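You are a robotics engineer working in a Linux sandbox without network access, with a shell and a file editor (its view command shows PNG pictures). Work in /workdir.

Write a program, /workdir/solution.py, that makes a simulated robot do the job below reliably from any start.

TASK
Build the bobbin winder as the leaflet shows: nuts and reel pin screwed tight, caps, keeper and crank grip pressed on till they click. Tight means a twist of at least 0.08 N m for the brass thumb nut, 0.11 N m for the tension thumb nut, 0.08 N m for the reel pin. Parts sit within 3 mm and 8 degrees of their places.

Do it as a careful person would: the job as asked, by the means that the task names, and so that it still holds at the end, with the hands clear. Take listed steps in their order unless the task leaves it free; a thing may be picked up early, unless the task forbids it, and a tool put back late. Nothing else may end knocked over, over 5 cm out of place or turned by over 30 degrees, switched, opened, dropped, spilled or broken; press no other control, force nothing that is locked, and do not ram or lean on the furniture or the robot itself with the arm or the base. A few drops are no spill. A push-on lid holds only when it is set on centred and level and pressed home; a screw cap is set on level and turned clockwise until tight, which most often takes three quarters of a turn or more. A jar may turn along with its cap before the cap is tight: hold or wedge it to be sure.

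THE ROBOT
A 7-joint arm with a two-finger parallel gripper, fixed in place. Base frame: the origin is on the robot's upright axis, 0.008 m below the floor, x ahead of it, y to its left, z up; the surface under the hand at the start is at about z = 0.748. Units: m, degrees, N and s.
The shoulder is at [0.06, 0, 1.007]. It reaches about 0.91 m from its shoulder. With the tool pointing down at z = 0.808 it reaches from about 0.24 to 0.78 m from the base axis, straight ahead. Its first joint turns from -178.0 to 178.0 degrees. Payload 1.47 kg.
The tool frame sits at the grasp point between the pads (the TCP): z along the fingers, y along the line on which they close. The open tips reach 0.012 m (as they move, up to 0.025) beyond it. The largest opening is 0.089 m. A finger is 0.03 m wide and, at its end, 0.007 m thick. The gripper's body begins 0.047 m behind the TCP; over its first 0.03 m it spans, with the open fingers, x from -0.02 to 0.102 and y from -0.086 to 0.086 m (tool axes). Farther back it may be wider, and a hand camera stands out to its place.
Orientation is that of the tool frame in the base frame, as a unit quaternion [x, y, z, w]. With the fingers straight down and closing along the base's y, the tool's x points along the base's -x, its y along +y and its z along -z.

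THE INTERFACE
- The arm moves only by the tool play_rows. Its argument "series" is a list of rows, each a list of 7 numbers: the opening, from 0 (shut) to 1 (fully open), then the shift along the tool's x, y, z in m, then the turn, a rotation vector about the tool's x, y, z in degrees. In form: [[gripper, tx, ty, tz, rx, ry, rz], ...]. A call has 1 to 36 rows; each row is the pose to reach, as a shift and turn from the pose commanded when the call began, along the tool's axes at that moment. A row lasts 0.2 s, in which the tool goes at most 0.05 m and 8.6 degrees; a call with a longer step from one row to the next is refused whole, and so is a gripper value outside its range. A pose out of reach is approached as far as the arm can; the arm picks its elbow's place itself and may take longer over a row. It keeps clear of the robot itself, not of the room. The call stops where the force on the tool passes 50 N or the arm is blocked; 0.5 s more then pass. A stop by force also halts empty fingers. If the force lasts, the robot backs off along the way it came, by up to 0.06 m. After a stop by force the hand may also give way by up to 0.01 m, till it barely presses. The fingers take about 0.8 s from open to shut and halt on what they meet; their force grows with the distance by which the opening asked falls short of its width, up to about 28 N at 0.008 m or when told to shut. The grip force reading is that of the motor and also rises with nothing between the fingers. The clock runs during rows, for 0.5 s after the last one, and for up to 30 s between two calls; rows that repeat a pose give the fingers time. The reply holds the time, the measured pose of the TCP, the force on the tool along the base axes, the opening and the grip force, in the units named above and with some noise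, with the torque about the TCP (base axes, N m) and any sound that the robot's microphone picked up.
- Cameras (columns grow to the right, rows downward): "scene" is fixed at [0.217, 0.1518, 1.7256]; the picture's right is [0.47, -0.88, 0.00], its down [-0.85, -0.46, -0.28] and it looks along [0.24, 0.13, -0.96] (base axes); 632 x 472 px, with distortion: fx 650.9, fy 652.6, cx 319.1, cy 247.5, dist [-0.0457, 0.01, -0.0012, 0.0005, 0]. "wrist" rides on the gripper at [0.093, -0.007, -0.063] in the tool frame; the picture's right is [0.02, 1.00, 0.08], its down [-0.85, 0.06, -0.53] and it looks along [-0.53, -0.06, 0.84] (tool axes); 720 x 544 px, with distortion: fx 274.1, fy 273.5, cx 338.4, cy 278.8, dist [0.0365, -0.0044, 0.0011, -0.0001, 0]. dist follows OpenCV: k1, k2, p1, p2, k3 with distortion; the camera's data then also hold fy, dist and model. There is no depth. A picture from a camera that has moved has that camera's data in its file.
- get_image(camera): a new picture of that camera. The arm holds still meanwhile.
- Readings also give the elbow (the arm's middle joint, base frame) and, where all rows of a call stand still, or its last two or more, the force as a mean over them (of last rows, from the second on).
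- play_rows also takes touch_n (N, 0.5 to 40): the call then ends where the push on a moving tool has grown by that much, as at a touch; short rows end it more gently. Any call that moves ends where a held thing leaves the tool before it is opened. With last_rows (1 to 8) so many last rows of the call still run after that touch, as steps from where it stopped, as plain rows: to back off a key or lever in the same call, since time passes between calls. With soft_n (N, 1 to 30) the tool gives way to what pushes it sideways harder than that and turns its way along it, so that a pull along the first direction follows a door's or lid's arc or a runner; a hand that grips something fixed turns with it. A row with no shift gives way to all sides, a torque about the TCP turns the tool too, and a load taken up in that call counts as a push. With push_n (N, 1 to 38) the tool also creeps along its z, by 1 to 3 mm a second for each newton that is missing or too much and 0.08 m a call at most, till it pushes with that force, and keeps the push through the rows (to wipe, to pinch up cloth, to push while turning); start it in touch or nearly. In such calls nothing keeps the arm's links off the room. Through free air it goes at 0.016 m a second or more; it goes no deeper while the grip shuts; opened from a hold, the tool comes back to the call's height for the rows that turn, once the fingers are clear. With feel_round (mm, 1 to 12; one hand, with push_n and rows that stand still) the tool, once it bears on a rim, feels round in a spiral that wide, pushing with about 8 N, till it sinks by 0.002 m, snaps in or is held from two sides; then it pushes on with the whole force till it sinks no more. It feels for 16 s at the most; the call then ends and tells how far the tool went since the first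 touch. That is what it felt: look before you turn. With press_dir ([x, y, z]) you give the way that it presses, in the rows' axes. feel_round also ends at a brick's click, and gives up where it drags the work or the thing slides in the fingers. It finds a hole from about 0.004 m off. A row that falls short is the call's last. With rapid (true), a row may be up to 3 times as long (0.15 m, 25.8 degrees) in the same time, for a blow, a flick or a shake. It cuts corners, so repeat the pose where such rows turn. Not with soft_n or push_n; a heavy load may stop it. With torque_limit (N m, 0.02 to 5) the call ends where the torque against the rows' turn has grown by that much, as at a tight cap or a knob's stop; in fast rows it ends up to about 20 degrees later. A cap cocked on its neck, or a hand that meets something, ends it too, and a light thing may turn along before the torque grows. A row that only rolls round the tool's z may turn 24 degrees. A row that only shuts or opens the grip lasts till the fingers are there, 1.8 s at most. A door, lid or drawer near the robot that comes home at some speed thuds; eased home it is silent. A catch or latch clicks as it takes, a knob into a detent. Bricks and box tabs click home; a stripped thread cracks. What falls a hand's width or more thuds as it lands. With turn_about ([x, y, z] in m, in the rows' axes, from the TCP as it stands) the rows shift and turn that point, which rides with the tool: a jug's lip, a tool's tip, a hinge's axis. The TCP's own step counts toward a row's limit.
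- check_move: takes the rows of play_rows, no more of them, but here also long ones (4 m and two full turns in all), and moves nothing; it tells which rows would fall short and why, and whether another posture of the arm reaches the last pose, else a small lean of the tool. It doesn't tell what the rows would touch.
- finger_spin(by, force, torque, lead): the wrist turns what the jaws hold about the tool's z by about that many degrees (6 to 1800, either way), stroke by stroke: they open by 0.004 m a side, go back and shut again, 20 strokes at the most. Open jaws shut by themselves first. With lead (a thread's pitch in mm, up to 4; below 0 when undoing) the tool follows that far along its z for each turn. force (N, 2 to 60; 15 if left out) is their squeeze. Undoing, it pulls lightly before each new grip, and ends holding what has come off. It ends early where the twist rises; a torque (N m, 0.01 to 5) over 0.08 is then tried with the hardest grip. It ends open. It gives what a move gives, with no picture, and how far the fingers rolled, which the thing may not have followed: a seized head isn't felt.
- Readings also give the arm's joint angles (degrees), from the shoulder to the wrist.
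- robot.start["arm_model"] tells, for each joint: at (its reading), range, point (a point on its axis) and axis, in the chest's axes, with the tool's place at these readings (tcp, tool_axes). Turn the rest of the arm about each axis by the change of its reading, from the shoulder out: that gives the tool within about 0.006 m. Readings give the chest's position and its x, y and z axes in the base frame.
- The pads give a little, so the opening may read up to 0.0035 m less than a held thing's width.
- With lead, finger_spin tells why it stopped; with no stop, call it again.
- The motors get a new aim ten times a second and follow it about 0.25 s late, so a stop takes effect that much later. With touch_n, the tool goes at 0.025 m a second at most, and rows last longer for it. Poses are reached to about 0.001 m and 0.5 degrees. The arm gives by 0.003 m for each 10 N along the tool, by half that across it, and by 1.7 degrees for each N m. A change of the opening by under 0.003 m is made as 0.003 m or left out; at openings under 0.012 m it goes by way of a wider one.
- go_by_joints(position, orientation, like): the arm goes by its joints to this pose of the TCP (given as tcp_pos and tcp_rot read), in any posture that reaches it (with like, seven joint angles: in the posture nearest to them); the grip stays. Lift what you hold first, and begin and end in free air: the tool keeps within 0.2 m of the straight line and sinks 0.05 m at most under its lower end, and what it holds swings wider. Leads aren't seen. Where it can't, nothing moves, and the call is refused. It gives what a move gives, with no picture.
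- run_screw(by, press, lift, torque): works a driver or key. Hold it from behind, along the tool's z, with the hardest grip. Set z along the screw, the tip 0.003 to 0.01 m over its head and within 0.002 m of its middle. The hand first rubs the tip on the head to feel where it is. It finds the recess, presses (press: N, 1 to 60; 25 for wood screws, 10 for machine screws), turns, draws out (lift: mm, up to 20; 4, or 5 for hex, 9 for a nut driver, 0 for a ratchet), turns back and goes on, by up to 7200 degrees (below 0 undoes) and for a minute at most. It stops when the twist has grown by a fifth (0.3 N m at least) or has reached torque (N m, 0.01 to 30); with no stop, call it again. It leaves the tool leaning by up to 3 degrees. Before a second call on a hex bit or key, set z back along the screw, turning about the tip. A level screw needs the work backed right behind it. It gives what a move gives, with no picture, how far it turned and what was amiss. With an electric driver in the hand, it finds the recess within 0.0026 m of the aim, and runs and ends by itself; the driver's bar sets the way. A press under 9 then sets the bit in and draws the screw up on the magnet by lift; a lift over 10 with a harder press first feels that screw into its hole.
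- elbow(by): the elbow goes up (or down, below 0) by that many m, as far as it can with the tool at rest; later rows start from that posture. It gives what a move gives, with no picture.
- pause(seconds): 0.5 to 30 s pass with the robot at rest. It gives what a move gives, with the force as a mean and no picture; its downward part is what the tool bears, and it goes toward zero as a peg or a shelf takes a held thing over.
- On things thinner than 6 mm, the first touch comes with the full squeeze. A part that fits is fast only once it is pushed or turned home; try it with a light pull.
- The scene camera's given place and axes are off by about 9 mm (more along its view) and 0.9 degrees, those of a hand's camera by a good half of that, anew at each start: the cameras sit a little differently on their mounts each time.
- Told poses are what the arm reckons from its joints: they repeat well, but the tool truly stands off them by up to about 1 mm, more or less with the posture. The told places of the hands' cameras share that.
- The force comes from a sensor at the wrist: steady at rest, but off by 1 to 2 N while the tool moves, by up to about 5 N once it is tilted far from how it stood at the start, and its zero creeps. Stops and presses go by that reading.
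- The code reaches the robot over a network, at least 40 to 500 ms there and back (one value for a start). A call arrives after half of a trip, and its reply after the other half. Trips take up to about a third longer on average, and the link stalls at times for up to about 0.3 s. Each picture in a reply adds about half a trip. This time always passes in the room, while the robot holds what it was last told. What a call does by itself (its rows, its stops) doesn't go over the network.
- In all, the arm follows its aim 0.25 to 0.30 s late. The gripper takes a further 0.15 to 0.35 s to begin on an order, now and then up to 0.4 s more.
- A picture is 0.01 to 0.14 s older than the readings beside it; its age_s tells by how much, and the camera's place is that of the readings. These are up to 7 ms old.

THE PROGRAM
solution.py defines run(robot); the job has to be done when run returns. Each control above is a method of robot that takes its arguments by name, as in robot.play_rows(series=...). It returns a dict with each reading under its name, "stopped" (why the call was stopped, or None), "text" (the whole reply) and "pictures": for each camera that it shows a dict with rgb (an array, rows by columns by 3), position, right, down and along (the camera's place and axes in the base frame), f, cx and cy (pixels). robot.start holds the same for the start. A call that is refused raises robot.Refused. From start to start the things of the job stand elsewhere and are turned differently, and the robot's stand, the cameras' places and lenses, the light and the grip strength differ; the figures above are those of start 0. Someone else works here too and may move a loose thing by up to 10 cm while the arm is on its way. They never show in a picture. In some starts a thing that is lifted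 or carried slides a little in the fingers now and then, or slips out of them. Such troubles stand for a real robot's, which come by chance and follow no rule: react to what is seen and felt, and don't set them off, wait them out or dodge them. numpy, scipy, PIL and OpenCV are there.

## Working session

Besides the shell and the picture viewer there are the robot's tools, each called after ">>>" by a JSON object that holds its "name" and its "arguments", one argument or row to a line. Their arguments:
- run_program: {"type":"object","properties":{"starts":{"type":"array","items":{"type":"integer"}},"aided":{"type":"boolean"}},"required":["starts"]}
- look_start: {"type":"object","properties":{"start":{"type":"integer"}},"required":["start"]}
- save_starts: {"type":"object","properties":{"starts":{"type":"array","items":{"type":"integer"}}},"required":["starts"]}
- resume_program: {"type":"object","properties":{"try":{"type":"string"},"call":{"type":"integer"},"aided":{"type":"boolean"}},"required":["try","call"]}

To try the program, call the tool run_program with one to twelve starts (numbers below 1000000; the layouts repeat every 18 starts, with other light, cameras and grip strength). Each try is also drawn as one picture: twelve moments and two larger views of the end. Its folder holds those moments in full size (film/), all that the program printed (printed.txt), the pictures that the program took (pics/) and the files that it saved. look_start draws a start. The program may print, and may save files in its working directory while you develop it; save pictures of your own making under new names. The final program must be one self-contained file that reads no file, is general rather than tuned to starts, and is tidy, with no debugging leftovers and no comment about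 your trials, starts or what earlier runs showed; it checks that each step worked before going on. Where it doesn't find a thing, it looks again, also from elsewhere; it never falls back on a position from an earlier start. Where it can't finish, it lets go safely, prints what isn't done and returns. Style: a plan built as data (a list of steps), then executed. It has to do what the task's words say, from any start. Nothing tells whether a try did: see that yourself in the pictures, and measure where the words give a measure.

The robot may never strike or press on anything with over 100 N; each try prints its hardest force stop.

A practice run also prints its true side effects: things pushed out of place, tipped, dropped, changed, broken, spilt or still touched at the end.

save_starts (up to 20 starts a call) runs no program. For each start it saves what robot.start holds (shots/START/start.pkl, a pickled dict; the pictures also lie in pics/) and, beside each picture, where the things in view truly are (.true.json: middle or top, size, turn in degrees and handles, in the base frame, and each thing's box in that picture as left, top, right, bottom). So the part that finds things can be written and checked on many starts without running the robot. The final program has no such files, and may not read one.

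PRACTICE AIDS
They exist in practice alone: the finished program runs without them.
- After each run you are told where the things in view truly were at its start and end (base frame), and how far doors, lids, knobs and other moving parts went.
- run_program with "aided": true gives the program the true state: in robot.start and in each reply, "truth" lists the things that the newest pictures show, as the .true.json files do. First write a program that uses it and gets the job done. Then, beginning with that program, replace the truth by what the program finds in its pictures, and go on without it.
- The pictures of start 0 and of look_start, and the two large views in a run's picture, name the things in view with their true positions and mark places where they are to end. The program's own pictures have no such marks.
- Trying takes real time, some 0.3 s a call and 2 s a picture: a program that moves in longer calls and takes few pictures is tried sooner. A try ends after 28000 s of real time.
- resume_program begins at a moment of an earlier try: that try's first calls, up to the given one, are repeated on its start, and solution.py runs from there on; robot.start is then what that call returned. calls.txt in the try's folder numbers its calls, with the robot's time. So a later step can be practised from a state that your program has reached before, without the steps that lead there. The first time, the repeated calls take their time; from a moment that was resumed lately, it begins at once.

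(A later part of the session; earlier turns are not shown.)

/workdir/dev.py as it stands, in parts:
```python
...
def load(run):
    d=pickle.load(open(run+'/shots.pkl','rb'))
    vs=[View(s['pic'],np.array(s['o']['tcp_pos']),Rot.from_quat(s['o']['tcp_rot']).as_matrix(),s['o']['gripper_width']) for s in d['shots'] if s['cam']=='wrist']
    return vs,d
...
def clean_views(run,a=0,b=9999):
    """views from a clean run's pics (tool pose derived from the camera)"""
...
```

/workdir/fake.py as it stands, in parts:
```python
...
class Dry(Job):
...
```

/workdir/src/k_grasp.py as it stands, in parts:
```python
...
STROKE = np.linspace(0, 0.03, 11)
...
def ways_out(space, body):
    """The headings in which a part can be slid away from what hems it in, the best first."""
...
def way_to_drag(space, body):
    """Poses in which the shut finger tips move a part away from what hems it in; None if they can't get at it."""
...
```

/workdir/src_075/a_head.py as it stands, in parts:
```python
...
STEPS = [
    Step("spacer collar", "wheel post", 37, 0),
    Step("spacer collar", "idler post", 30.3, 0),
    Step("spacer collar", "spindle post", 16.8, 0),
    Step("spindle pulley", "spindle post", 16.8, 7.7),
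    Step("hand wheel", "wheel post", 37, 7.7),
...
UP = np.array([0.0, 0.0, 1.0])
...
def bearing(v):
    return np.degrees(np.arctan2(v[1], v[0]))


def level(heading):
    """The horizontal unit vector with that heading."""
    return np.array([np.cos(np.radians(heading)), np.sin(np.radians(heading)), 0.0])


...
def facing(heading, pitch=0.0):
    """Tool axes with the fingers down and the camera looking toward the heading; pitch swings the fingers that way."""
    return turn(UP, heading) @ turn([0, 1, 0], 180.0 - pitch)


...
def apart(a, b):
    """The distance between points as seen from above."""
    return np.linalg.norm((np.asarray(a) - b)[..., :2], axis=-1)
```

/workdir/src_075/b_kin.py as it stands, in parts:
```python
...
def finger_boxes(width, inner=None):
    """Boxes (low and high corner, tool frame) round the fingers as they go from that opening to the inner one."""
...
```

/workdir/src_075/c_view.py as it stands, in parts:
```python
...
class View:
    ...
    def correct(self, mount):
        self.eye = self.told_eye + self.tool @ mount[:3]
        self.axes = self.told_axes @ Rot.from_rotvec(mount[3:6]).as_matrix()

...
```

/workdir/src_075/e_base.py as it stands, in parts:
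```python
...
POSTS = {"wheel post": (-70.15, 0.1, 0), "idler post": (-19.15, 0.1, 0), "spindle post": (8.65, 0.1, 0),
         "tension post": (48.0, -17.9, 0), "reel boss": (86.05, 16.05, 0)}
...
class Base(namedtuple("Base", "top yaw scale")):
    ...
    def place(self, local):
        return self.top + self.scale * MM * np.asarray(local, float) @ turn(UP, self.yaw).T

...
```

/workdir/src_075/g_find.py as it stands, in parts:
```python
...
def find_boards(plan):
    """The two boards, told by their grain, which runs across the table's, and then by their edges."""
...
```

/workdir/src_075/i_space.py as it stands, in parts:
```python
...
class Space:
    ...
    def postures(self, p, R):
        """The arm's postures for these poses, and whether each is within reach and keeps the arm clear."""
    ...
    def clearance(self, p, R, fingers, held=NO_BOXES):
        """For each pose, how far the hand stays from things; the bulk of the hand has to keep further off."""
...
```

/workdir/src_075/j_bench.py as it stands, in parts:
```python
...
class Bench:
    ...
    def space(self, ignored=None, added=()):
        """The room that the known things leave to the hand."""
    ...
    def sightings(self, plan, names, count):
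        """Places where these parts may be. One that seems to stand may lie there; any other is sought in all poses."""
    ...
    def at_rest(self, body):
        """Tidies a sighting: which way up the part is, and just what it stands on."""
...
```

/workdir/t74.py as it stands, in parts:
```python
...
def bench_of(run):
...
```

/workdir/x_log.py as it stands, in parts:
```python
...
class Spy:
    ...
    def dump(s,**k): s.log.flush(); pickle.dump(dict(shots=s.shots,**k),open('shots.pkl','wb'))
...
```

```bash
cd /workdir && cat src/j_bench.py; cat dev.py
```

```text
# ---- Keeping track of the table ----

ROUGH_TABLE = 0.748
WORKING_REACH = 0.75
# A height of the TCP over the table at which the fingers pass over every part.
HIGH = 0.125
# The score from which a sighting needs no second look.
SURE = 0.4
NUDGES = lattice(np.arange(-2, 2.1), np.arange(-2, 2.1), [0])
# Places to take pictures of, behind and left of the middle of the leaflet's lower edge.
SURVEY = [(-0.30, -0.24), (-0.17, -0.24), (-0.05, -0.24), (0.06, -0.28), (-0.05, -0.08), (-0.17, -0.08), (-0.30, -0.08),
          (-0.30, 0.08), (-0.17, 0.08), (-0.05, 0.08), (0.06, 0.26), (-0.05, 0.24), (-0.17, 0.24), (-0.30, 0.24)]
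# The tilts at which parts come to rest, besides upright.
TILTS = {"crank grip": (90, 180), "idler cap": (45, 90, 180), "bobbin keeper": (45, 90, 180), "reel cap": (25, 90, 180),
         "hand wheel": (7, 15, 162), "idler wheel": (15, 90, 165, 180), "spindle pulley": (25, 90, 110),
         "reel pin": (90, 95, 101), "tension disc": (20, 40), "felt washer": (20, 40), "thread reel": (15, 90)}
# Views of the base for calibrating the camera: heading against the base's bearing, pitch, outward shift and height.
CALIBRATION_VIEWS = [(-20, 0, -0.04, 0.22), (-75, 0, -0.03, 0.16), (-170, 0, -0.08, 0.17), (75, 0, -0.03, 0.16),
                     (20, 25, -0.04, 0.15), (20, -20, -0.03, 0.18)]


class Bench:
    """What is known of the table and the things on it, and the ways of finding out more."""

    def __init__(self, arm):
        self.arm, self.mount, self.white = arm, np.zeros(6), np.full(3, 160.0)
        self.base, self.stands, self.boards, self.pedestals = None, [], [], []
        self.loose, self.missing, self.built, self.views, self.in_vain = [], [], [], [], []
        self.vanished = []  # Parts that are no longer seen, but may still be in the way.

    def look(self):
        view = self.arm.picture(self.mount)
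        view.white, view.screens = self.white, self.stands
        return view

    def assembly(self, base=None):
        """The posts, and the parts built onto them so far."""
        base = base or self.base
        return [Body(name, base.place(local), UP, base.scale) for name, local in [*POSTS.items(), *self.built]]

    def ground(self, points, margin=MM):
        """The height of the table, a board or the plate under these points."""
        rise = PLATE[2] * (self.base.beyond(points) < margin)
        for board in self.boards:
            rise = np.maximum(rise, BOARD * (board.beyond(points) < margin))
        return self.base.table + rise * MM * self.base.scale

    def space(self, ignored=None, added=()):
        """The room that the known things leave to the hand."""
        points = [self.base.place(lattice(np.linspace(-110, 110, 38), np.linspace(-42, 42, 15), [-4]) / MM)]
        for body in [*self.assembly(), *self.loose, *self.vanished, *self.pedestals, *added]:
            if body is not ignored:
                points.append(body.hull())
        for wheel in (body for body in self.loose if body.name == "hand wheel" and body is not ignored):
            points.append([wheel.at(26) + 0.8 * wheel.radius * level(angle) for angle in range(0, 360, 10)])
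        return Space(self.arm, self.stands, self.base.table, self.ground, np.vstack(points))

    def find_base(self):
        """Looks round for the winder's base, calibrates the camera on it, and finds the leaflet behind it.

        From afar the gold line may blend into the table, so each round asks for less of it; the close views decide."""
        for least, toward in itertools.product((95, 70, 50), (0, 40, -40, 20, -20)):
            self.arm.swing_to(0.38 * level(toward) + 1.05 * UP, toward - 20)
            views = [self.look()]
            middle = 0.5 * level(toward) + (ROUGH_TABLE + 0.01) * UP
            base = spot_base(views[0], middle, (0.45, 0.55), range(0, 180, 3), (0.92, 1, 1.08), least)
            if base is None or apart(base.top, 0) > WORKING_REACH:
                continue
            for heading, pitch, outward, height in CALIBRATION_VIEWS:
                ahead = bearing(base.top)
                self.arm.swing_to(np.r_[base.top[:2], ROUGH_TABLE + height] + outward * level(ahead), ahead + heading, pitch)
                views.append(self.look())
            base, mount, agreeing = calibrate(views, base._replace(top=np.r_[base.top[:2], middle[2]]))
            leaflet = find_leaflet(views, base) if (agreeing > 50).sum() >= 5 else None
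            if leaflet:
                break
        else:
            raise Trouble("the winder's base and its leaflet were not found")
        self.mount, self.white = mount, paper_colour(views, leaflet)
        self.stands += [leaflet] + find_neighbours(views, leaflet)
        for view in views:
            view.white = self.white
        self.base = self.right_way_round(views[1:], base)

    def right_way_round(self, views, base):
        """The base, turned end for end if its posts fit the pictures better so."""
        return max(base, base._replace(yaw=base.yaw + 180),
                   key=lambda way: sum(agreement(views, body)[0] for body in self.assembly(way)))

    def feel_plate(self):
        """Touches the plate, and sets the heights that the camera gives by it."""
        self.arm.grip(0.012)
        space, spot = self.space(), self.base.place(BARE_PLATE[0])
        poses = [(spot + (tip_reach(self.arm.width) + 0.010) * UP, facing(heading)) for heading in range(0, 360, 10)]
        pose = space.pick_of(poses, finger_boxes(self.arm.width), least=0.005)
        if pose:
            self.arm.follow(space.route(pose, space.table + HIGH))
            self.arm.creep(pose[0] - 0.018 * UP, pose[1], 3, MM)
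            error = self.arm.tcp[2] - tip_reach(self.arm.width) - spot[2]
            if self.arm.stopped and abs(error) < 0.004:
                self.mount[2] -= error
                self.base = self.base._replace(top=self.base.top + error * UP)
                self.stands[:] = [stand._replace(foot=stand.foot + error * UP) for stand in self.stands]

    def view_of(self, target, distance, heading=None, slant=18):
        """Takes a picture of a place, if the hand can get there; as far as may be, toward that heading and at that slant."""
        space, now = self.space(), heading_and_pitch(self.arm.tool)[0]
        options = np.array(list(itertools.product(range(0, 360, 15), (0, -20, -40, 20), (6, 18, 33), (0, 0.03, 0.06, 0.12))))
        toward, pitch, angle, further = options.T
        R = np.array([facing(*angles) for angles in options[:, :2]])
        sight = np.column_stack([-np.tan(np.radians(angle)), 0 * angle, 1 + 0 * angle]) * (distance + further[:, None])
        p = target - (R @ (sight + self.arm.camera)[..., None])[..., 0]
        q, fine = space.postures(p, R)
        fine &= p[:, 2] > space.table + (0.045 if self.boards else HIGH - 0.012)
        costs = (np.abs(wrap(toward - now)) / 200 if heading is None else np.abs(wrap(toward - heading)) / 25)
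        costs += space.awkwardness(q, 1.0) + np.abs(pitch) / 15 + np.abs(angle + pitch - slant) / 30 + further / 0.04
        fingers = finger_boxes(self.arm.width)
        fingers[:3, 0, 1] *= -1  # Nothing may stand between the fingers either.
        order = np.flatnonzero(fine)[np.argsort(costs[fine])]
        roomy = (k for k in order if space.clearance(p[[k]], R[[k]], fingers)[0] > 0.014)
        for k in itertools.islice(roomy, 3):
            way = space.route((p[k], R[k]), space.table + HIGH - 0.012)
            if way:
                return [self.look()] if self.arm.play(self.arm.through(way)) else []
        return []

    def views_round(self, target, distance, headings):
        return [view for heading in headings for view in self.view_of(target, distance, heading, 33)]

    def survey(self, aside):
        """Pictures of the whole table, from above the tallest of the parts and so far aside from the usual places."""
        return [view for deep, along in SURVEY for view in self.view_of(self.stands[0].place(deep, along + aside), 0.18)]

    def follow_base(self, views):
        """Takes up small shifts of the base; tells whether it is still about where it was."""
        screened = [view.past(self.assembly()) for view in views]
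        base, _, agreeing = fit_base(screened, self.base, 3, (6, 3, 2))
        if sum(trace_gold_line(view, base, 2)[0][SHORT_SIDES].sum() for view in screened) < 12:
            base = self.slid_lengthwise(views, base)
        if agreeing.max(initial=0) < 30 or apart(base.top, self.base.top) > 0.006:
            return False
        self.base = base
        return True

    def slid_lengthwise(self, views, base):
        """The base, slid along itself till what stands on it fits the pictures; for when they don't show its ends."""
        shifts, bodies = np.outer(np.arange(-8, 8.1, 0.25) * MM, level(base.yaw)), self.assembly(base)
        scores = -np.linalg.norm(shifts, axis=1)
        for view, body in itertools.product(views, bodies):
            points, tangents = body.edges(view.eye)
            seen = view.past([other for other in bodies if other is not body]).sees(points)
            if seen.sum() >= 8:
                scores += seen.sum() * edge_agreement(view, points[seen], tangents[seen], shifts)
        return base._replace(top=base.top + shifts[scores.argmax()])

    def find_base_again(self):
        """Looks from high up for a base that has been moved."""
        for distance, half_size, least in ((0.20, 0.25, 95), (0.30, 0.35, 70)):
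            for view in self.view_of(self.base.top, distance, self.base.yaw + 90) or self.view_of(self.base.top, distance):
                yaws = self.base.yaw + np.arange(-90, 90, 3)
                base = spot_base(view, self.base.top, (half_size,) * 2, yaws, [self.base.scale], least)
                if base:
                    base = fit_base([view], base._replace(top=np.r_[base.top[:2], self.base.top[2]]), 3)[0]
                    self.base = self.right_way_round([view], base)
                    return
        raise Trouble("the base was not found again")

    def unclaimed(self, points):
        """Whether nothing that is known stands at these points."""
        return np.all([stand.distance(points) > 2 * MM for stand in self.stands]
                      + [apart(points, body.middle) > body.radius + MM for body in self.assembly() + self.loose], 0)

    def plan(self, middle, half_sizes):
        on_table = np.r_[middle[:2], self.base.table]
        return Plan(self.views, on_table, self.stands[0].heading, half_sizes, self.unclaimed, self.ground)

    def sightings(self, plan, names, count):
        """Places where these parts may be. One that seems to stand may lie there; any other is sought in all poses."""
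        scale = self.base.scale
        sightings = [sighting for name in set(names) for sighting in spot_upright(plan, name, scale, count)]
        standing = [body for _, body in share_out(sightings, names, SURE)
                    if "wood" not in body.shape.finishes and not self.on_an_edge(body)]
        for body in standing:
            lying = spot_fallen(plan, body.name, scale, [np.r_[body.middle[:2], self.base.table]], [90])
            sightings += [Sighting(0.87 * score, other) for score, other in lying if 70 < other.tilt < 110]
        for name in set(names) - {"pin holder"}:
            if names.count(name) > sum(body.name == name for body in standing):
                radius, _, finish = OUTLINES[name][1]
                heights = scale * (min(radius, 15) + np.array([-3, 0, BOARD, PLATE[2]]))
                for pattern in (plan.discs, partial(plan.rods, scale * RODS[name]) if name in RODS else plan.blots):
                    places = [place for place in plan.peaks(pattern, scale * radius, heights, finish)
                              if all(apart(place, body.middle) > body.radius + 2 * MM for body in standing)]
                    sightings += spot_fallen(plan, name, scale, places[:(count + 1) // 2], TILTS.get(name, (20, 45, 90)))
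        return [Sighting(score * self.trust(plan, body), body) for score, body in sightings
                if score > SURE or sum(apart(body.middle, place) < 0.012 for place in self.in_vain) < 2]

    def trust(self, plan, body):
        """A sighting's weight. A part that is of wood and on wood, whose grain may pass for it, has to stand out in relief."""
        if body.name == "crank grip" and self.base.beyond(body.middle) > -body.radius:
            return 0.3 + 1.2 * max(plan.relief(body, count) for count in (3, 4))
        return 1.0

    def on_an_edge(self, body):
        return any(-3 * MM < raised.beyond(body.middle) < body.radius + MM for raised in [self.base, *self.boards])

    def take_stock(self, plan):
        """Finds the missing parts in a plan, with a closer look wherever there is doubt."""
        sightings, visited = self.sightings(plan, self.missing, 14 if len(self.missing) > 3 else 6), []
        for _ in range(14):
            found = share_out(sightings, self.missing)
            weakest = {name: min([s.score for s in found if s.body.name == name], default=0) for name in self.missing}
            rivals = [s for s in sightings if s.score > max(0.7 * weakest[s.body.name], 0.1)
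                      and all(apart(s.body.middle, body.middle) > body.radius + 0.012 for _, body in found)]
            doubts = [s for s in found if s.score < SURE or s.body.tilt > 0 or self.on_an_edge(s.body)
                      or len(best_views(self.views, s.body.middle)) < 2]
            doubts = [body for _, body in doubts + sorted(rivals, key=lambda s: -s.score)
                      if body.name != "pin holder" and all(apart(body.middle, place) > 0.015 for place in visited)]
            if not doubts:
                break
            place, way = doubts[0].middle, bearing(doubts[0].axis) if doubts[0].tilt > 60 else self.stands[0].heading + 90
            self.loose, known = self.loose + [body for _, body in found], self.loose
            try:
                self.views += self.views_round(place, 0.11, (way, way + 180))
            finally:
                self.loose = known
            visited.append(place)
            names = {body.name for _, body in sightings if apart(body.middle, place) < 0.015}
            names |= {name for name, score in weakest.items() if score < SURE}
            sightings = [s for s in sightings if apart(s.body.middle, place) >= 0.015] + [
                s for name in names for s in self.sightings(self.plan(place, (0.05, 0.05)), [name], 3)
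                if apart(s.body.middle, place) < 0.015]
        for _, body in share_out(sightings, self.missing, 0.2):
            self.missing.remove(body.name)
            self.loose.append(self.at_rest(body))
        self.missing = [name for name in self.missing if name != "pin holder"]

    def at_rest(self, body):
        """Tidies a sighting: which way up the part is, and just what it stands on."""
        if body.name in EITHER_WAY_UP and body.tilt > 90:
            body = body.flipped()
        if body.name in CAPS:
            body = hole_end_first(self.views, body)
        if body.radius * np.radians(body.tilt) > 1.2 * MM:
            return body._replace(by_shaft=body.name == "reel pin")
        levels = self.base.table + MM * body.scale * np.array((0, BOARD, *HOLDERS.get(body.name, ())))
        if self.base.beyond(body.middle) < 0:
            levels = self.base.top[2:]
        foot = np.r_[body.middle[:2], levels[np.abs(levels - body.foot[2]).argmin()]]
        return fit_body(best_views(self.views, foot), body._replace(foot=foot, axis=UP), np.eye(3)[:2] * MM)

    def lose(self, body):
        self.missing += [other.name for other in self.loose if other is body and body.name != "pin holder"]
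        self.loose = [other for other in self.loose if other is not body]

    def unbuild(self, name):
        self.missing += [other for other, _ in self.built if other == name]
        self.built = [entry for entry in self.built if entry[0] != name]

    def search(self, near=None, afresh=False, aside=0.0):
        """Takes new pictures, round a place or of the whole table, and corrects or renews what is known of the loose parts."""
        if near is None:
            self.views, plan_area = self.survey(aside), (self.stands[0].place(-0.11, 0), (0.27, 0.40))
        else:
            near = np.r_[near[:2], self.base.table]
            places = [near + 0.06 * level(self.stands[0].heading + angle) for angle in (45, 135, 225, 315)]
            self.views, plan_area = [view for place in places for view in self.view_of(place, 0.18)], (near, (0.15, 0.15))
        self.follow_base(self.views)
        for body in list(self.loose):
            views = best_views(self.views, body.middle)
            if afresh or len(views) > 1 and body.name != "pin holder" and slide(views, body, NUDGES).score < 0.12:
                self.lose(body)
                self.vanished.append(body)
        bulky = [body for body in self.loose if body.name == "thread reel"]
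        self.views = [view.past(bulky) for view in self.views]
        plan = self.plan(*plan_area)
        self.boards = self.boards or find_boards(plan)
        self.take_stock(plan)
        self.vanished = [body for body in self.vanished if body.name in self.missing and self.unclaimed(body.middle)]

    def crank_heading(self, views, wheel, name="crank pin"):
        """The way from the wheel's middle to its crank pin, or to the grip on it."""
        throws = CRANK_THROW * MM * wheel.scale * np.array([level(angle) for angle in range(0, 360, 2)]).reshape(-1, 9, 3)
        score, pin = max((slide(views, Body(name, wheel.at(10) + arc[4], UP, wheel.scale), arc - arc[4]) for arc in throws),
                         key=lambda sighting: sighting.score)
        if score < 0.07:
            raise Trouble(f"the {name} was not seen")
        way = bearing(pin.foot - wheel.foot)
        return bearing(fit_body(views, pin, [level(way + 90) * MM]).foot - wheel.foot)

    def free_spots(self, near, radius, pale):
        """Flat, open places on and between the boards, the handiest first. A pale part shows best on the winder's plate."""
        ends, ahead = [board.middle for board in self.boards], level(self.stands[0].heading)
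        spots = (np.linspace(*ends, 30)[:, None] + np.outer(np.linspace(-0.11, 0.11, 15), ahead)).reshape(-1, 3)
        room = np.min([self.base.beyond(spots), self.stands[0].distance(spots) - 0.02]
                      + [np.abs(board.beyond(spots)) + 0.004 for board in self.boards]
                      + [apart(spots, body.middle) - body.radius for body in self.loose + self.pedestals], 0) - radius
        spots[:, 2] = self.ground(spots)
        order = np.argsort(apart(spots, near) + 0.5 * np.abs(apart(spots, 0) - 0.5) + 0.3 * ramp(room, 0.04, 0.01))
        on_plate = [spot for spot in self.base.place(BARE_PLATE)
                    if pale and all(apart(spot, body.middle) > body.radius + 0.025 for body in self.loose)]
        spots = spots[order][room[order] > 0.015][:160]
        return on_plate + list(spots[::1 + len(spots) // 40])
import glob,pickle,json,sys,time,os
for _f in sorted(glob.glob('/workdir/src/*.py')): exec(compile(open(_f).read(),_f,'exec'))
np.set_printoptions(precision=2,suppress=True,linewidth=200)
def load(run):
    d=pickle.load(open(run+'/shots.pkl','rb'))
    vs=[View(s['pic'],np.array(s['o']['tcp_pos']),Rot.from_quat(s['o']['tcp_rot']).as_matrix(),s['o']['gripper_width']) for s in d['shots'] if s['cam']=='wrist']
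    return vs,d
def save(name,im): cv2.imwrite('/workdir/v/'+name+'.png',np.ascontiguousarray(np.clip(im,0,255).astype(np.uint8)[...,::-1] if im.ndim==3 else np.clip(im,0,255).astype(np.uint8)))
def grid(ims,cols):
    ims=list(ims)
    while len(ims)%cols: ims.append(ims[0]*0)
    return np.vstack([np.hstack(ims[i:i+cols]) for i in range(0,len(ims),cols)])
def survey(i): return load(glob.glob(f'/workdir/runs/00[56]_start{i}')[0])
def cal(i):
    d=pickle.load(open(glob.glob(f'/workdir/runs/00[56]_start{i}')[0]+'/shots.pkl','rb')); b,m=pickle.load(open('/workdir/cal.pkl','rb'))[i]
    vs=[View(s['pic'],np.array(s['o']['tcp_pos']),Rot.from_quat(s['o']['tcp_rot']).as_matrix(),s['o']['gripper_width'],m) for s in d['shots']]
    return vs,d,Base(*b)
def crop(v,body,size=220,draw=True,pad=1.25,gamma=.8,others=()):
    """upright virtual close-up of a body"""
    m=body.middle; f=unit(m-v.eye); r=unit(np.cross(f,UP+1e-3*v.axes[:,1])); d=np.cross(f,r); h=np.hypot(body.radius,body.height/2)*pad+.002
    a=(np.arange(size)+.5)/size*2-1; P=m+h*(a[None,:,None]*r+a[:,None,None]*d)
    im=cv2.remap(v.rgb,v.project(P).astype(np.float32),None,cv2.INTER_CUBIC); im=(255*(im/255.)**gamma).astype(np.uint8)
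    if draw:
        for b,col in zip([body,*others],[(0,255,0),(255,0,255),(0,255,255),(255,255,0)]*3):
            p,_=b.edges(v.eye); p=p[v.shows(v.project(p))]; q=p-v.eye; q=v.eye+q*((m-v.eye)@f/(q@f))[:,None]-m
            for x,y in zip(q@r,q@d): cv2.circle(im,(int((x/h+1)*size/2),int((y/h+1)*size/2)),1,col,-1)
    return im
def label(im,t,y=12):
    im=np.ascontiguousarray(im); cv2.putText(im,str(t),(2,y),0,.4,(0,0,0),3); cv2.putText(im,str(t),(2,y),0,.4,(255,255,0),1); return im
def nearest(vs,p,n):
    return sorted([v for v in vs if v.shows(v.project(p[None]),25)[0]],key=lambda v:np.linalg.norm(v.eye-p))[:n]
def truth_bodies(d,b):
    out=[]
    for name,ts in d['truth'].items():
        if name not in SHAPES: continue
        for t in ts:
            c=np.array(t['centre']); c[2]+=b.table-d['truth']['winder base'][0]['foot_top_z'][0]
            if any(o.name==name and np.linalg.norm((o.middle-c)[:2])<.006 for o,_ in out): continue
            B=Body(name,c,UP,b.scale)
            B=B._replace(foot=c-UP*t['size'][2]/2) if name=='hand wheel' else B.posed(c)
            out.append((B,t))
    return out
def scene(i):
    vs,d,b=cal(i); vs=vs[1:18]; L=pickle.load(open('/workdir/leaf.pkl','rb')); lf=Stand(*L[i]); w=paper_colour(vs,lf)
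    st=[lf]+find_neighbours(vs,lf)
    for v in vs: v.white,v.screens=w,st
    return vs,d,b,st
WANT=['spacer collar']*2+['tension disc']+list(OUTLINES)
def rundir(n,start=''): return sorted(glob.glob(f'/workdir/runs/{n:03d}_start{start}'+('*' if start=='' else '')))[0]
class Run:
    def __init__(s,n,start=''):
        s.d=d=pickle.load(open(rundir(n,start)+'/shots.pkl','rb')); s.base=Base(*d['base']); s.stands=[Stand(*t) for t in d['stands']]
        s.loose=[Body(*t) for t in d['loose']]; s.fitted=[Body(*t) for t in d['fitted']]; s.n=len(d['shots'])
    def view(s,k):
        t=s.d['shots'][k]; pic=dict(t['pic']); pic['rgb']=cv2.imdecode(pic['rgb'],1)
        v=View(pic,np.array(t['o']['tcp_pos']),Rot.from_quat(t['o']['tcp_rot']).as_matrix(),t['o']['gripper_width'],s.d['mount']); v.white,v.screens=s.d['white'],s.stands; return v
    def views(s,a=0,b=None): return [s.view(k) for k in range(s.n)[a:b]]
Bench.on_table=lambda b,d,a:b.stands[0].place(d,a)
def clean_views(run,a=0,b=9999):
    """views from a clean run's pics (tool pose derived from the camera)"""
    out=[]; P0=json.load(open(f'/workdir/runs/{run}/pics/000_wrist.json')); ax=lambda p:Rot.from_matrix(np.column_stack([p[k] for k in('right','down','along')])).as_matrix()
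    M=facing(0).T@ax(P0)
    for f in sorted(glob.glob(f'/workdir/runs/{run}/pics/*_wrist.json'),key=lambda f:int(os.path.basename(f).split('_')[0])):
        n=int(os.path.basename(f).split('_')[0])
        if max(a,1)<=n<=b:
            p=json.load(open(f)); p['rgb']=cv2.imread(f[:-4]+'png')[...,::-1].copy(); R=ax(p)@M.T
            v=View(p,np.array(p['position'])-R@[.093,-.007,-.063],R,FULL_WIDTH); v.n=n; out.append(v)
    return out
```

```bash
cd /workdir && grep -n -A22 '^def tip_reach' src/*.py | cut -d- -f3- | head -50; grep -n 'spacer collar\|wheel post' src/a_head.py src/d_shape.py; cat > t94.py <<'E'
from fake import *
from t74 import bench_of
b=bench_of('075_start3139')
print(b.base,b.stands)
plan=b.plan(b.stands[0].place(-0.11, 0), (0.27, 0.40)); b.boards=find_boards(plan)
vs=clean_views('075_start3139',255,290)
for v in vs: v.correct(b.mount); v.white=b.white; v.screens=b.stands
b.views=vs
b.built=[(s.part,POSTS[s.post]+s.seat*UP) for s in STEPS[:2]]; print(b.built)
b.missing=['spacer collar']
near=np.array([.479,.293,b.base.table])
plan=b.plan(near,(.05,.05))
ss=sorted(b.sightings(plan,['spacer collar'],6),key=lambda s:-s.score)
for s in ss: print(round(s.score,2),s.body.middle*1e3,round(s.body.tilt),round(bearing(s.body.axis)))
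body=b.at_rest(ss[0].body)
pickle.dump(dict(base=tuple(b.base),stands=[tuple(t) for t in b.stands],boards=[tuple(t) for t in b.boards],loose=[tuple(body)],built=b.built),open('w3139.pkl','wb'))
E
time python3 t94.py
```

```text
src/b_kin.py:56:def tip_reach(width):
    """How far the finger tips stand beyond the TCP at that opening."""
    return np.sqrt(0.055 ** 2 - (width / 2 - 0.009) ** 2) - 0.0299


def finger_boxes(width, inner=None):
    """Boxes (low and high corner, tool frame) round the fingers as they go from that opening to the inner one."""
    out, tip = width / 2, tip_reach(width)
    face = out if inner is None else inner / 2
    end = max(tip, tip_reach(2 * face))
    one = np.array([[[-0.016, face, tip - 0.012], [0.016, out + 0.0075, end]],
                    [[-0.016, face, tip - 0.030], [0.016, out + 0.012, end - 0.012]],
                    [[-0.016, face, tip - 0.045], [0.016, out + 0.020, end - 0.030]],
                    [[-0.016, face + 0.002, tip - 0.075], [0.016, out + 0.038, end - 0.043]],
                    [[-0.016, min(face, 0.015), -0.100], [0.016, out + 0.042, end - 0.055]]])
    return np.concatenate([one, np.sort(one * [1, -1, 1], axis=1)])
src/a_head.py:23:    Step("spacer collar", "wheel post", 37, 0),
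src/a_head.py:24:    Step("spacer collar", "idler post", 30.3, 0),
src/a_head.py:25:    Step("spacer collar", "spindle post", 16.8, 0),
src/a_head.py:27:    Step("hand wheel", "wheel post", 37, 7.7),
src/a_head.py:29:    Step("brass thumb nut", "wheel post", 37, 28.3, "screw", 0.08),
src/d_shape.py:97:    "spacer collar": ring(3.15, 7, 7.9, "white"),
src/d_shape.py:125:    "wheel post": post(3, 37),
src/d_shape.py:135:BANDS = {"spacer collar": (7, 1.8, 7.9), "spindle pulley": (8.9, 2.5, 11.8), "idler wheel": (18, 1.8, 8.1),
Base(top=array([0.48, 0.21, 0.76]), yaw=np.float64(279.3483076958988), scale=np.float64(1.039357955171008)) [Stand(foot=array([0.61, 0.23, 0.75]), heading=np.float64(2.6266201658924473), half_width=np.float64(0.2170000000000002)), Stand(foot=array([ 0.63, -0.4 ,  0.75]), heading=np.float64(2.6266201658924473), half_width=0.25)]
[('spacer collar', array([-70.15,   0.1 ,   0.  ])), ('spacer collar', array([-19.15,   0.1 ,   0.  ]))]
0.62 [479.36 292.93 767.5 ] 89 136
0.62 [479.37 292.93 767.51] 89 136
0.6 [479.35 292.95 767.44] 91 -44
0.6 [479.35 292.94 767.47] 91 -44
0.55 [479.47 292.88 767.72] 90 131
0.4 [479.7  292.75 768.2 ] 89 -51
0.37 [478.95 292.64 768.79] 90 -54
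0.23 [478.55 293.16 768.15] 90 122
0.11 [479.82 292.26 765.71] 0 0
0.05 [455.02 287.75 768.5 ] 92 -118
0.04 [455.   287.74 768.46] 89 62
0.04 [423.34 284.8  753.73] 89 -180
0.03 [434.05 270.25 768.11] 91 -163
0.03 [455.33 283.36 769.25] 48 139
0.03 [434.07 270.04 768.14] 89 19
0.03 [454.38 286.72 768.6 ] 91 -105
0.03 [427.44 283.3  753.77] 46 -178
0.02 [430.36 268.65 754.34] 48 -160
0.02 [427.58 282.53 753.9 ] 48 -160
0.02 [425.52 283.88 753.38] 47 166
0.02 [435.75 266.75 761.54] 48 -176
0.01 [481.93 244.57 769.02] 41 82
0.01 [484.45 243.58 769.03] 44 59
0.01 [489.56 244.36 769.18] 45 100
0.01 [489.52 244.05 769.32] 45 121
real	0m9.600s
user	0m9.613s
sys	0m0.246s
```

```bash
cd /workdir && cat > t95.py <<'E'
from fake import *
w=pickle.load(open('w3139.pkl','rb'))
j=Dry(w); b=j.bench; g=b.loose[0]; sp=b.space(g)
print('post',b.base.place(POSTS['wheel post'])*1e3, 'dir from post',bearing(g.middle-b.base.place(POSTS['wheel post'])),apart(g.middle,b.base.place(POSTS['wheel post']))*1e3)
ways=ways_out(sp,g); print(ways)
for name,f,sw in (('behind',partial(from_behind,sp),(90,-90,0,180)),('above',from_above,(0,180,90,-90,45,-45,135,-135))):
  for way in ways:
    out=[]
    for pitch in (0,-20,-40):
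      for s in sw:
        R=facing(way+s,pitch); st=f(g,way,R)
        if st is None: continue
        poses=[(st+l*level(way),R) for l in STROKE]+[(st+.015*UP,R)]
        p,RR=(np.array(c) for c in zip(*poses))
        out.append((round(sp.clearance(p,RR,finger_boxes(0)).min()*1e3,1),pitch,s,bool(sp.postures(p,RR)[1].all())))
    print(name,way,[(float(a),)+tuple(r) for a,*r in sorted(out,reverse=True)[:4]])
print(way_to_drag(sp,g) is not None)
E
time python3 t95.py
```

```text
post [468.67 282.11 761.26] dir from post 45.346474998979645 15.210014407004904
[345, 0, 330, 15, 315, 105, 90, 300, 30, 75, 45, 60, 120, 285, 135, 150, 165, 270, 180, 255, 195, 240, 225, 210]
behind 345 [(-3.7, -40, 90, True), (-5.3, -20, -90, True), (-5.8, 0, 90, True), (-5.8, 0, -90, True)]
behind 0 [(-4.6, -40, 90, True), (-5.9, -20, 90, True), (-7.2, -20, -90, True), (-7.4, 0, 180, True)]
behind 330 [(-3.7, -40, 90, False), (-4.0, -20, -90, True), (-4.4, 0, 90, True), (-4.4, 0, -90, True)]
behind 15 [(-5.9, -40, 90, True), (-6.0, -20, 90, True), (-6.5, -40, -90, True), (-7.3, -20, -90, True)]
behind 315 [(-3.4, -20, -90, True), (-3.6, -40, 90, False), (-3.7, 0, 90, False), (-3.7, 0, -90, True)]
behind 105 [(-5.5, -20, 90, True), (-5.8, -20, -90, False), (-6.0, 0, 90, True), (-6.0, 0, -90, False)]
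behind 90 [(-6.0, -20, -90, True), (-7.2, -20, 90, True), (-7.4, 0, 180, True), (-7.4, 0, 90, True)]
behind 300 [(-2.9, -40, 180, True), (-4.0, -20, -90, True), (-4.4, 0, 90, False), (-4.4, 0, -90, True)]
behind 30 [(-6.0, -40, 90, True), (-6.0, -40, -90, True), (-6.4, -20, 90, True), (-6.5, -20, 0, False)]
behind 75 [(-5.8, -20, -90, True), (-6.4, -40, 90, True), (-7.1, -40, 0, True), (-7.4, 0, 180, True)]
behind 45 [(-3.3, 0, 180, True), (-3.3, 0, 0, False), (-3.7, -20, 180, True), (-3.7, -20, 0, False)]
behind 60 [(-5.9, -40, 0, False), (-6.0, -40, 90, True), (-6.2, -20, 0, False), (-6.4, -20, -90, True)]
behind 120 [(-4.0, -20, 90, True), (-4.4, 0, 90, True), (-4.4, 0, -90, False), (-5.7, -20, -90, False)]
behind 285 [(-2.0, -40, 180, True), (-5.5, -20, -90, True), (-5.8, -20, 90, False), (-6.0, 0, 90, True)]
behind 135 [(-3.4, -20, 90, True), (-3.7, 0, 90, True), (-3.7, 0, -90, False), (-5.1, -40, 180, True)]
behind 150 [(-3.7, -40, -90, False), (-4.0, -20, 90, True), (-4.3, -20, 180, True), (-4.4, 0, 90, True)]
behind 165 [(-2.5, -20, 180, True), (-3.6, -40, -90, True), (-5.3, -20, 90, True), (-5.8, 0, 90, True)]
behind 270 [(-4.3, -40, 180, True), (-6.0, -20, 90, True), (-7.2, -20, -90, True), (-7.4, 0, 180, True)]
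behind 180 [(-4.6, -40, -90, True), (-5.9, -20, -90, True), (-7.2, -20, 90, True), (-7.4, 0, 180, True)]
behind 255 [(-3.9, -20, 180, True), (-5.1, -40, 180, True), (-5.8, -20, 90, True), (-6.4, -40, -90, True)]
behind 195 [(-5.5, -40, -90, True), (-6.0, -20, -90, True), (-6.5, -40, 90, True), (-7.3, -20, 90, True)]
behind 240 [(-3.5, -20, 180, False), (-5.6, -40, 180, False), (-5.6, -40, -90, True), (-6.2, 0, 180, True)]
behind 225 [(-3.3, 0, 180, False), (-3.3, 0, 0, True), (-3.3, -20, 180, False), (-3.3, -20, 0, True)]
behind 210 [(-2.8, -20, 180, False), (-5.6, -40, -90, True), (-5.9, -40, 90, True), (-6.4, -20, -90, True)]
above 345 []
above 0 [(-1.1, -20, -135, True), (-2.6, 0, 135, True), (-2.6, 0, -45, True), (-2.6, -20, 135, True)]
above 330 []
above 15 [(-2.4, -20, -135, True), (-3.2, -20, 180, True), (-3.6, -40, 45, False), (-3.8, -40, 90, True)]
above 315 []
above 105 []
above 90 [(-1.3, -20, 135, True), (-2.7, 0, 45, True), (-2.7, 0, -135, True), (-2.7, -20, 45, True)]
above 300 []
above 30 [(-2.6, -20, 180, True), (-3.3, -40, 45, True), (-3.9, -20, -135, True), (-3.9, -40, 90, True)]
above 75 [(-2.3, -20, 135, True), (-3.5, -40, 0, True), (-3.7, -20, 180, True), (-3.8, 0, 45, True)]
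above 45 [(-1.4, -20, 180, True), (-3.4, 0, 180, True), (-3.4, 0, 0, False), (-3.4, -20, 0, False)]
above 60 [(-2.9, -20, 180, True), (-3.5, -40, 0, False), (-3.7, -20, 135, True), (-4.1, -40, 45, True)]
above 120 []
above 285 []
above 135 []
above 150 []
above 165 []
above 270 [(-0.3, -20, -90, True), (-1.7, 0, 180, True), (-1.7, 0, 0, True), (-1.7, -20, 180, True)]
above 180 [(-0.7, -20, 90, True), (-2.1, 0, 180, True), (-2.1, 0, 0, True), (-2.1, -20, 180, True)]
above 255 [(-3.7, -20, -90, True), (-4.2, -40, 45, True), (-5.3, 0, 180, True), (-5.3, 0, 0, True)]
above 195 [(-3.7, -40, -90, True), (-4.1, -20, 90, True), (-4.6, -40, -135, False), (-5.0, -40, -45, True)]
above 240 [(-5.5, 0, 180, True), (-5.5, 0, 0, True), (-5.5, -20, 180, False), (-5.5, -20, 0, True)]
above 225 [(-3.2, 0, 180, False), (-3.2, 0, 0, True), (-3.2, -20, 180, False), (-3.2, -20, 0, True)]
above 210 [(-4.9, -40, -90, True), (-5.5, 0, 180, False), (-5.5, 0, 0, True), (-5.7, 0, 90, True)]
False
real	0m23.099s
user	0m22.125s
sys	0m1.079s
```

```bash
cd /workdir && nproc && ls worlds | head -30 && sed -n 15,50p src/a_head.py && sed -n '/^class Body/,/^def /p' src/d_shape.py && sed -n '/^class Arm/,$p' src/h_arm.py
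```

```text
2
0.pkl
1.pkl
10.pkl
11.pkl
12.pkl
13.pkl
14.pkl
15.pkl
16.pkl
17.pkl
2.pkl
3.pkl
4.pkl
5.pkl
6.pkl
7.pkl
8.pkl
9.pkl
from scipy.optimize import least_squares, linear_sum_assignment
from scipy.spatial import KDTree
from scipy.spatial.transform import Rotation as Rot

# A part goes on a post: its foot passes the entry height and ends at the seat (nominal mm over the plate). It is just set
# there, pressed till it clicks, or screwed to a twist (N m). A step that takes a part off again is added when it is called for.
Step = namedtuple("Step", "part post entry seat finish twist", defaults=("set", 0.0))
STEPS = [
    Step("spacer collar", "wheel post", 37, 0),
    Step("spacer collar", "idler post", 30.3, 0),
    Step("spacer collar", "spindle post", 16.8, 0),
    Step("spindle pulley", "spindle post", 16.8, 7.7),
    Step("hand wheel", "wheel post", 37, 7.7),
    Step("idler wheel", "idler post", 30.3, 7.7),
    Step("brass thumb nut", "wheel post", 37, 28.3, "screw", 0.08),
    Step("idler cap", "idler post", 30.3, 21.6, "press"),
    Step("crank grip", "crank pin", 33.7, 18.0, "press"),
    Step("bobbin", "spindle post", 39.7, 19.5),
    Step("bobbin keeper", "spindle post", 39.7, 31.3, "press"),
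    Step("tension disc", "tension post", 35.5, 7.7),
    Step("tension disc", "tension post", 35.5, 10.7),
    Step("tension spring", "tension post", 35.5, 13.7),
    Step("tension thumb nut", "tension post", 35.5, 26.3, "screw", 0.11),
    Step("reel pin", "reel boss", 7.7, 1.2, "screw", 0.08),
    Step("felt washer", "reel boss", 77.2, 17.5),
    Step("thread reel", "reel boss", 77.2, 21.5),
    Step("reel cap", "reel boss", 77.2, 68.8, "press"),
]

MM = 0.001
UP = np.array([0.0, 0.0, 1.0])


def unit(v):
    v = np.asarray(v, float)
    return v / np.maximum(np.linalg.norm(v, axis=-1, keepdims=True), 1e-12)
class Body(namedtuple("Body", "name foot axis scale by_shaft", defaults=[False])):
    """A part at a place: the middle of its underside and the direction of its top."""

    @property
    def band(self):
        return BANDS["shaft" if self.by_shaft else self.name]

    @property
    def shape(self):
        return SHAPES[self.name]

    @property
    def radius(self):
        return self.shape.radius * MM * self.scale

    @property
    def height(self):
        return self.shape.height * MM * self.scale

    @property
    def middle(self):
        return self.foot + self.axis * self.height / 2

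    @property
    def tilt(self):
        return np.degrees(np.arccos(np.clip(self.axis[2], -1, 1)))

    @property
    def lies(self):
        return 45 < self.tilt < 135

    def posed(self, middle, axis=None):
        axis = self.axis if axis is None else unit(axis)
        return self._replace(foot=middle - axis * self.height / 2, axis=axis)

    def flipped(self):
        return self.posed(self.middle, -self.axis)

    def at(self, height):
        """The point on the axis at that nominal height."""
        return self.foot + self.axis * height * MM * self.scale

    def moved(self, p, R):
        return self._replace(foot=p + R @ self.foot, axis=R @ self.axis)

    def within(self, p, R):
        return self._replace(foot=(self.foot - p) @ R, axis=self.axis @ R)

    def hull(self):
        return self.foot + MM * self.scale * self.shape.hull @ self.seen_from(self.foot + [1, 2, 3])[0].T

    def seen_from(self, eye):
        """The part's axes, turned toward the eye, and the eye in them in nominal mm."""
        side = unit(np.cross(self.axis, eye - self.foot + [1e-7, 2e-7, 0]))
        axes = np.column_stack([np.cross(side, self.axis), side, self.axis])
        return axes, (eye - self.foot) @ axes / (MM * self.scale)

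    def hides(self, eye, points):
        axes, local_eye = self.seen_from(eye)
        local = np.reshape(points - self.foot, (-1, 3)) @ axes / (MM * self.scale)
        return ~self.shape.in_sight(local, local_eye).reshape(np.shape(points)[:-1])

    def edges(self, eye):
        axes, local_eye = self.seen_from(eye)
        points, tangents = self.shape.edges(local_eye)
        return self.foot + MM * self.scale * points @ axes.T, tangents @ axes.T

    def faces(self, eye):
        axes, local_eye = self.seen_from(eye)
        points, faces = self.shape.faces(local_eye)
        return self.foot + MM * self.scale * points @ axes.T, faces


def trace_edges(view, body, reach):
class Arm:
    """The robot's controls, with poses in the base frame, and its latest readings."""

    def __init__(self, robot):
        self.robot, self.chain = robot, Chain(robot.start)
        self.clicks = 0
        self.note(robot.start)
        self.opening = self.width
        self.camera = (np.array(robot.start["pictures"]["wrist"]["position"]) - self.tcp) @ self.tool

    def note(self, reply):
        """Keeps the readings of a reply, and counts the clicks heard."""
        self.tcp, self.tool = np.array(reply["tcp_pos"]), Rot.from_quat(reply["tcp_rot"]).as_matrix()
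        self.force, self.torque = np.array(reply["ft_force"]), np.array(reply["wrist_torque"])
        self.width, self.joints = reply["gripper_width"], np.array(reply["joint angles"])
        self.stopped = reply.get("stopped")
        heard = " ".join(line for line in reply.get("text", "").splitlines() if line.startswith("heard"))
        self.clicks += "snap" in heard or "click" in heard

    def call(self, control, **arguments):
        try:
            self.note(getattr(self.robot, control)(**arguments))
        except self.robot.Refused as refusal:
            raise Trouble(f"the robot refused a move ({refusal})")

    @property
    def pose(self):
        return self.tcp, self.tool

    def play(self, poses, **options):
        """Goes through the poses; tells whether it got to their end."""
        while poses:
            swings = Rot.from_matrix([self.tool.T @ R for _, R in poses[:36]]).as_rotvec(degrees=True)
            count = int(np.cumprod(np.linalg.norm(swings, axis=1) < 170).sum())
            series = [[min(self.opening / FULL_WIDTH, 1.0), *((p - self.tcp) @ self.tool), *swing]
                      for (p, _), swing in zip(poses, swings[:count])]
            self.call("play_rows", series=np.array(series).tolist(), **options)
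            if self.stopped:
                return False
            poses = poses[count:] and between(self.pose, poses[count]) + poses[count + 1:]
        return True

    def move(self, p, R=None, step=0.02, **options):
        return self.play(between(self.pose, (p, self.tool if R is None else R), step), **options)

    def creep(self, p, R=None, touch=5, step=0.002):
        """Goes slowly till it touches something; tells whether it got there without a touch."""
        return self.move(p, R, step, touch_n=touch)

    def through(self, waypoints):
        return [pose for start, end in zip([self.pose] + waypoints, waypoints) for pose in between(start, end)]

    def follow(self, waypoints):
        """Goes through the waypoints in free air."""
        if not waypoints:
            raise Trouble("there is no free way for the hand")
        p, R = waypoints[-1]
        if self.play(self.through(waypoints)) and np.linalg.norm(self.force) < 15:
            if np.linalg.norm(p - self.tcp) < 2 * MM or self.move(p, R) and np.linalg.norm(p - self.tcp) < 4 * MM:
                return
        raise Trouble(f"the arm stopped short ({self.stopped or 'held up or out of reach'})")

    def rise(self, height):
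        """Goes straight up to that height, or as far as the arm reaches, also out of a push."""
        for _ in range(3):
            poses = between(self.pose, (np.r_[self.tcp[:2], height], self.tool), 0.012)
            poses = leading(poses, self.chain.inverse(*zip(*poses))[1] > 0)
            if self.tcp[2] < height - 2 * MM and not self.play(poses) and "left the tool" not in self.stopped:
                raise Trouble(f"the hand was stopped as it rose ({self.stopped})")

    def swing_to(self, p, heading, pitch=0.0):
        """Goes by the joints to the nearest pose within reach, in the usual posture; for use high above the table."""
        for inward, twist in itertools.product(np.arange(0, 0.2, 0.02), (0, -20, 20)):
            place = p - inward * np.sign(apart(p, 0) - 0.5) * level(bearing(p))
            q, margin = self.chain.inverse(place, facing(heading + twist, pitch))
            if margin[0] > 14:
                return self.take_posture(q[0])

    def take_posture(self, q):
        (p,), (R,) = self.chain.forward(q)[:2]
        self.call("go_by_joints", position=p.tolist(), orientation=Rot.from_matrix(R).as_quat().tolist(), like=q.tolist())

    @property
    def wound(self):
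        """Whether the shoulder or the wrist has turned over."""
        return abs(self.joints[0] - bearing(self.tcp)) > 120 or abs(self.joints[4]) > 150 or self.joints[5] < -10

    def lift_elbow(self):
        q, margin = self.chain.inverse(*self.pose)
        if margin[0] > 0 and abs(wrap(q[0, 6] - self.joints[6])) > 6:
            self.call("elbow", by=0.2)

    @property
    def holds(self):
        return self.width > self.opening + 0.003

    def grip(self, opening):
        self.opening = float(np.clip(opening, 0, FULL_WIDTH))
        self.play([self.pose] * 2)

    def bear_down(self, poses, push, pull=0.0, **options):
        """Goes through the poses with a push, then eases it off or turns it into a pull; gives the pull that it then feels."""
        rest = self.force[2]
        self.play(poses, push_n=push, press_dir=(-UP @ self.tool).tolist(), **options)
        self.move(self.tcp + GIVE * (max(self.force[2] - rest, 0) + pull) * UP, step=0.003)
        return rest - self.force[2]

    def feel_round(self, width):
        self.bear_down([self.pose] * 3, 6, feel_round=width)

    def picture(self, mount):
        return View(self.robot.get_image(camera="wrist")["pictures"]["wrist"], self.tcp, self.tool, self.width, mount)
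```

```bash
cd /workdir && python3 - <<'E'
L=[l.split() for l in open('runs/075_start3140/calls.txt')]
print(set(len(l) for l in L))
t=[0]+[float(l[1]) for l in L]
s=''
for k,l in enumerate(L):
    n=l[3]
    s+= '\n[%s]I '%l[0] if n=='get_image' else '%.1f%s '%(t[k+1]-t[k],'' if n=='play_rows' else n[0].upper())
print('\n'.join(x for x in s.split('\n') if len(x)>40))
E
```

```text
{4}
[189]I 1.8 1.9 5.8 1.1 1.0 1.5 5.5 1.5 5.0 1.6 5.5 1.5 5.4 1.7 5.5 2.0 5.0 2.0 5.5 1.0 1.7 5.3 1.4 5.5 1.5 5.0 1.5 1.2E 5.4 1.6 5.7 1.5 1.2E 5.4 1.7 6.6 1.6 1.1E 5.4 1.5 5.0 1.6 1.1E 5.4 1.6 4.9 1.6 1.2E 5.3 1.8 6.1 1.6 1.2E 5.3 1.8 5.0 1.5 1.2E 5.4 1.7 5.4 1.6 1.2E 5.4 1.5 5.0 2.1 1.2E 5.4 1.7 3.2 1.3 3.4 1.5 2.8 1.5 3.4 1.6 2.5 2.1 3.4 1.5 2.6 1.5 3.3 1.6 1.1 1.2 1.1 1.2 1.5 1.8 1.7 1.1 1.2 1.1 1.2 1.1 1.2 1.2 1.5 2.2 1.5 1.1 1.1 1.2 1.2 1.1 1.2 1.1 1.2 1.1 1.2 1.1 1.2 1.2 1.5 1.2 
[318]I 1.9 2.1 2.5 1.0 1.4 1.0 1.5 1.4 1.8 1.5 2.8 1.4 1.3 1.4 1.1 1.0 1.7 
[347]I 2.1 2.0 1.5 1.4 5.8 1.2 3.7 1.3 1.6 1.8 2.1 3.1 
[450]I 2.6 2.0 5.2 1.0 1.1 1.0 1.5 1.6 1.6 3.3 2.9 1.3 1.4 1.3 1.4 1.1 1.2 1.8 1.1 2.2 1.9 
[475]I 1.8 2.0 3.6 4.2 1.8 1.5 1.0 0.9 1.6 1.6 1.1 2.0 3.9 
[521]I 2.0 2.1 17.4 1.1 1.9 1.0 1.5 1.4 1.6 1.5 2.9 1.3 1.4 1.4 1.3 1.2 1.3 1.7 
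[635]I 2.5 1.9 1.8 1.4 5.7 3.3 3.5 1.6 1.4 1.9 2.0 2.7 
[666]I 1.9 2.1 5.8 1.1 1.0 1.5 1.5E 5.5 1.5 5.8 1.3 1.5E 5.4 1.8 4.9 1.6 1.3E 5.4 1.5 5.4 1.6 1.2E 5.5 1.5 5.0 1.5 1.3E 5.4 1.5 5.0 1.6 1.3E 5.4 1.8 5.0 1.5 1.3E 5.4 1.8 4.9 1.8 1.3E 5.5 1.7 5.0 1.5 1.3E 5.4 1.8 5.0 1.7 1.3E 5.5 1.5 5.0 1.7 1.4E 5.4 0.9 1.6 6.5 2.0 1.4E 5.4 1.5 5.4 2.1 1.4E 5.4 0.9 1.6 5.3 1.6 1.3E 5.4 1.6 5.0 1.3 1.4E 5.4 1.5 5.0 1.5 1.4E 5.4 1.6 1.4 1.1 1.2 1.2 1.1 1.2 1.1 1.2 1.1 1.2 1.1 1.6 1.3 
[766]I 2.1 3.0 2.5G 2.1G 2.0G 1.4G 1.4G 1.3G 1.2 5.4 
[783]I 1.9 1.9 5.8 1.1 1.0 1.6 5.7 1.6 4.9 1.8 6.0 1.9 5.8 2.0 5.7 1.0 1.6 6.1 1.6 5.7 1.6 5.4 1.3 5.8 1.7 5.4 1.6 5.7 1.6 5.7 1.6 5.8 1.7 5.0 1.5 5.8 1.7 5.4 1.6 5.8 1.8 6.2 1.6 5.8 1.5 5.0 1.7 5.8 1.5 5.0 1.5 5.8 1.6 1.4 1.1 1.2 1.1 1.2 1.1 1.3 1.1 1.6 2.3 
[898]I 1.9 2.7 0.9 1.6 1.2 1.8 1.2E 3.1 2.9 1.3 1.4 1.4 1.3 1.2 1.1 1.8 
```

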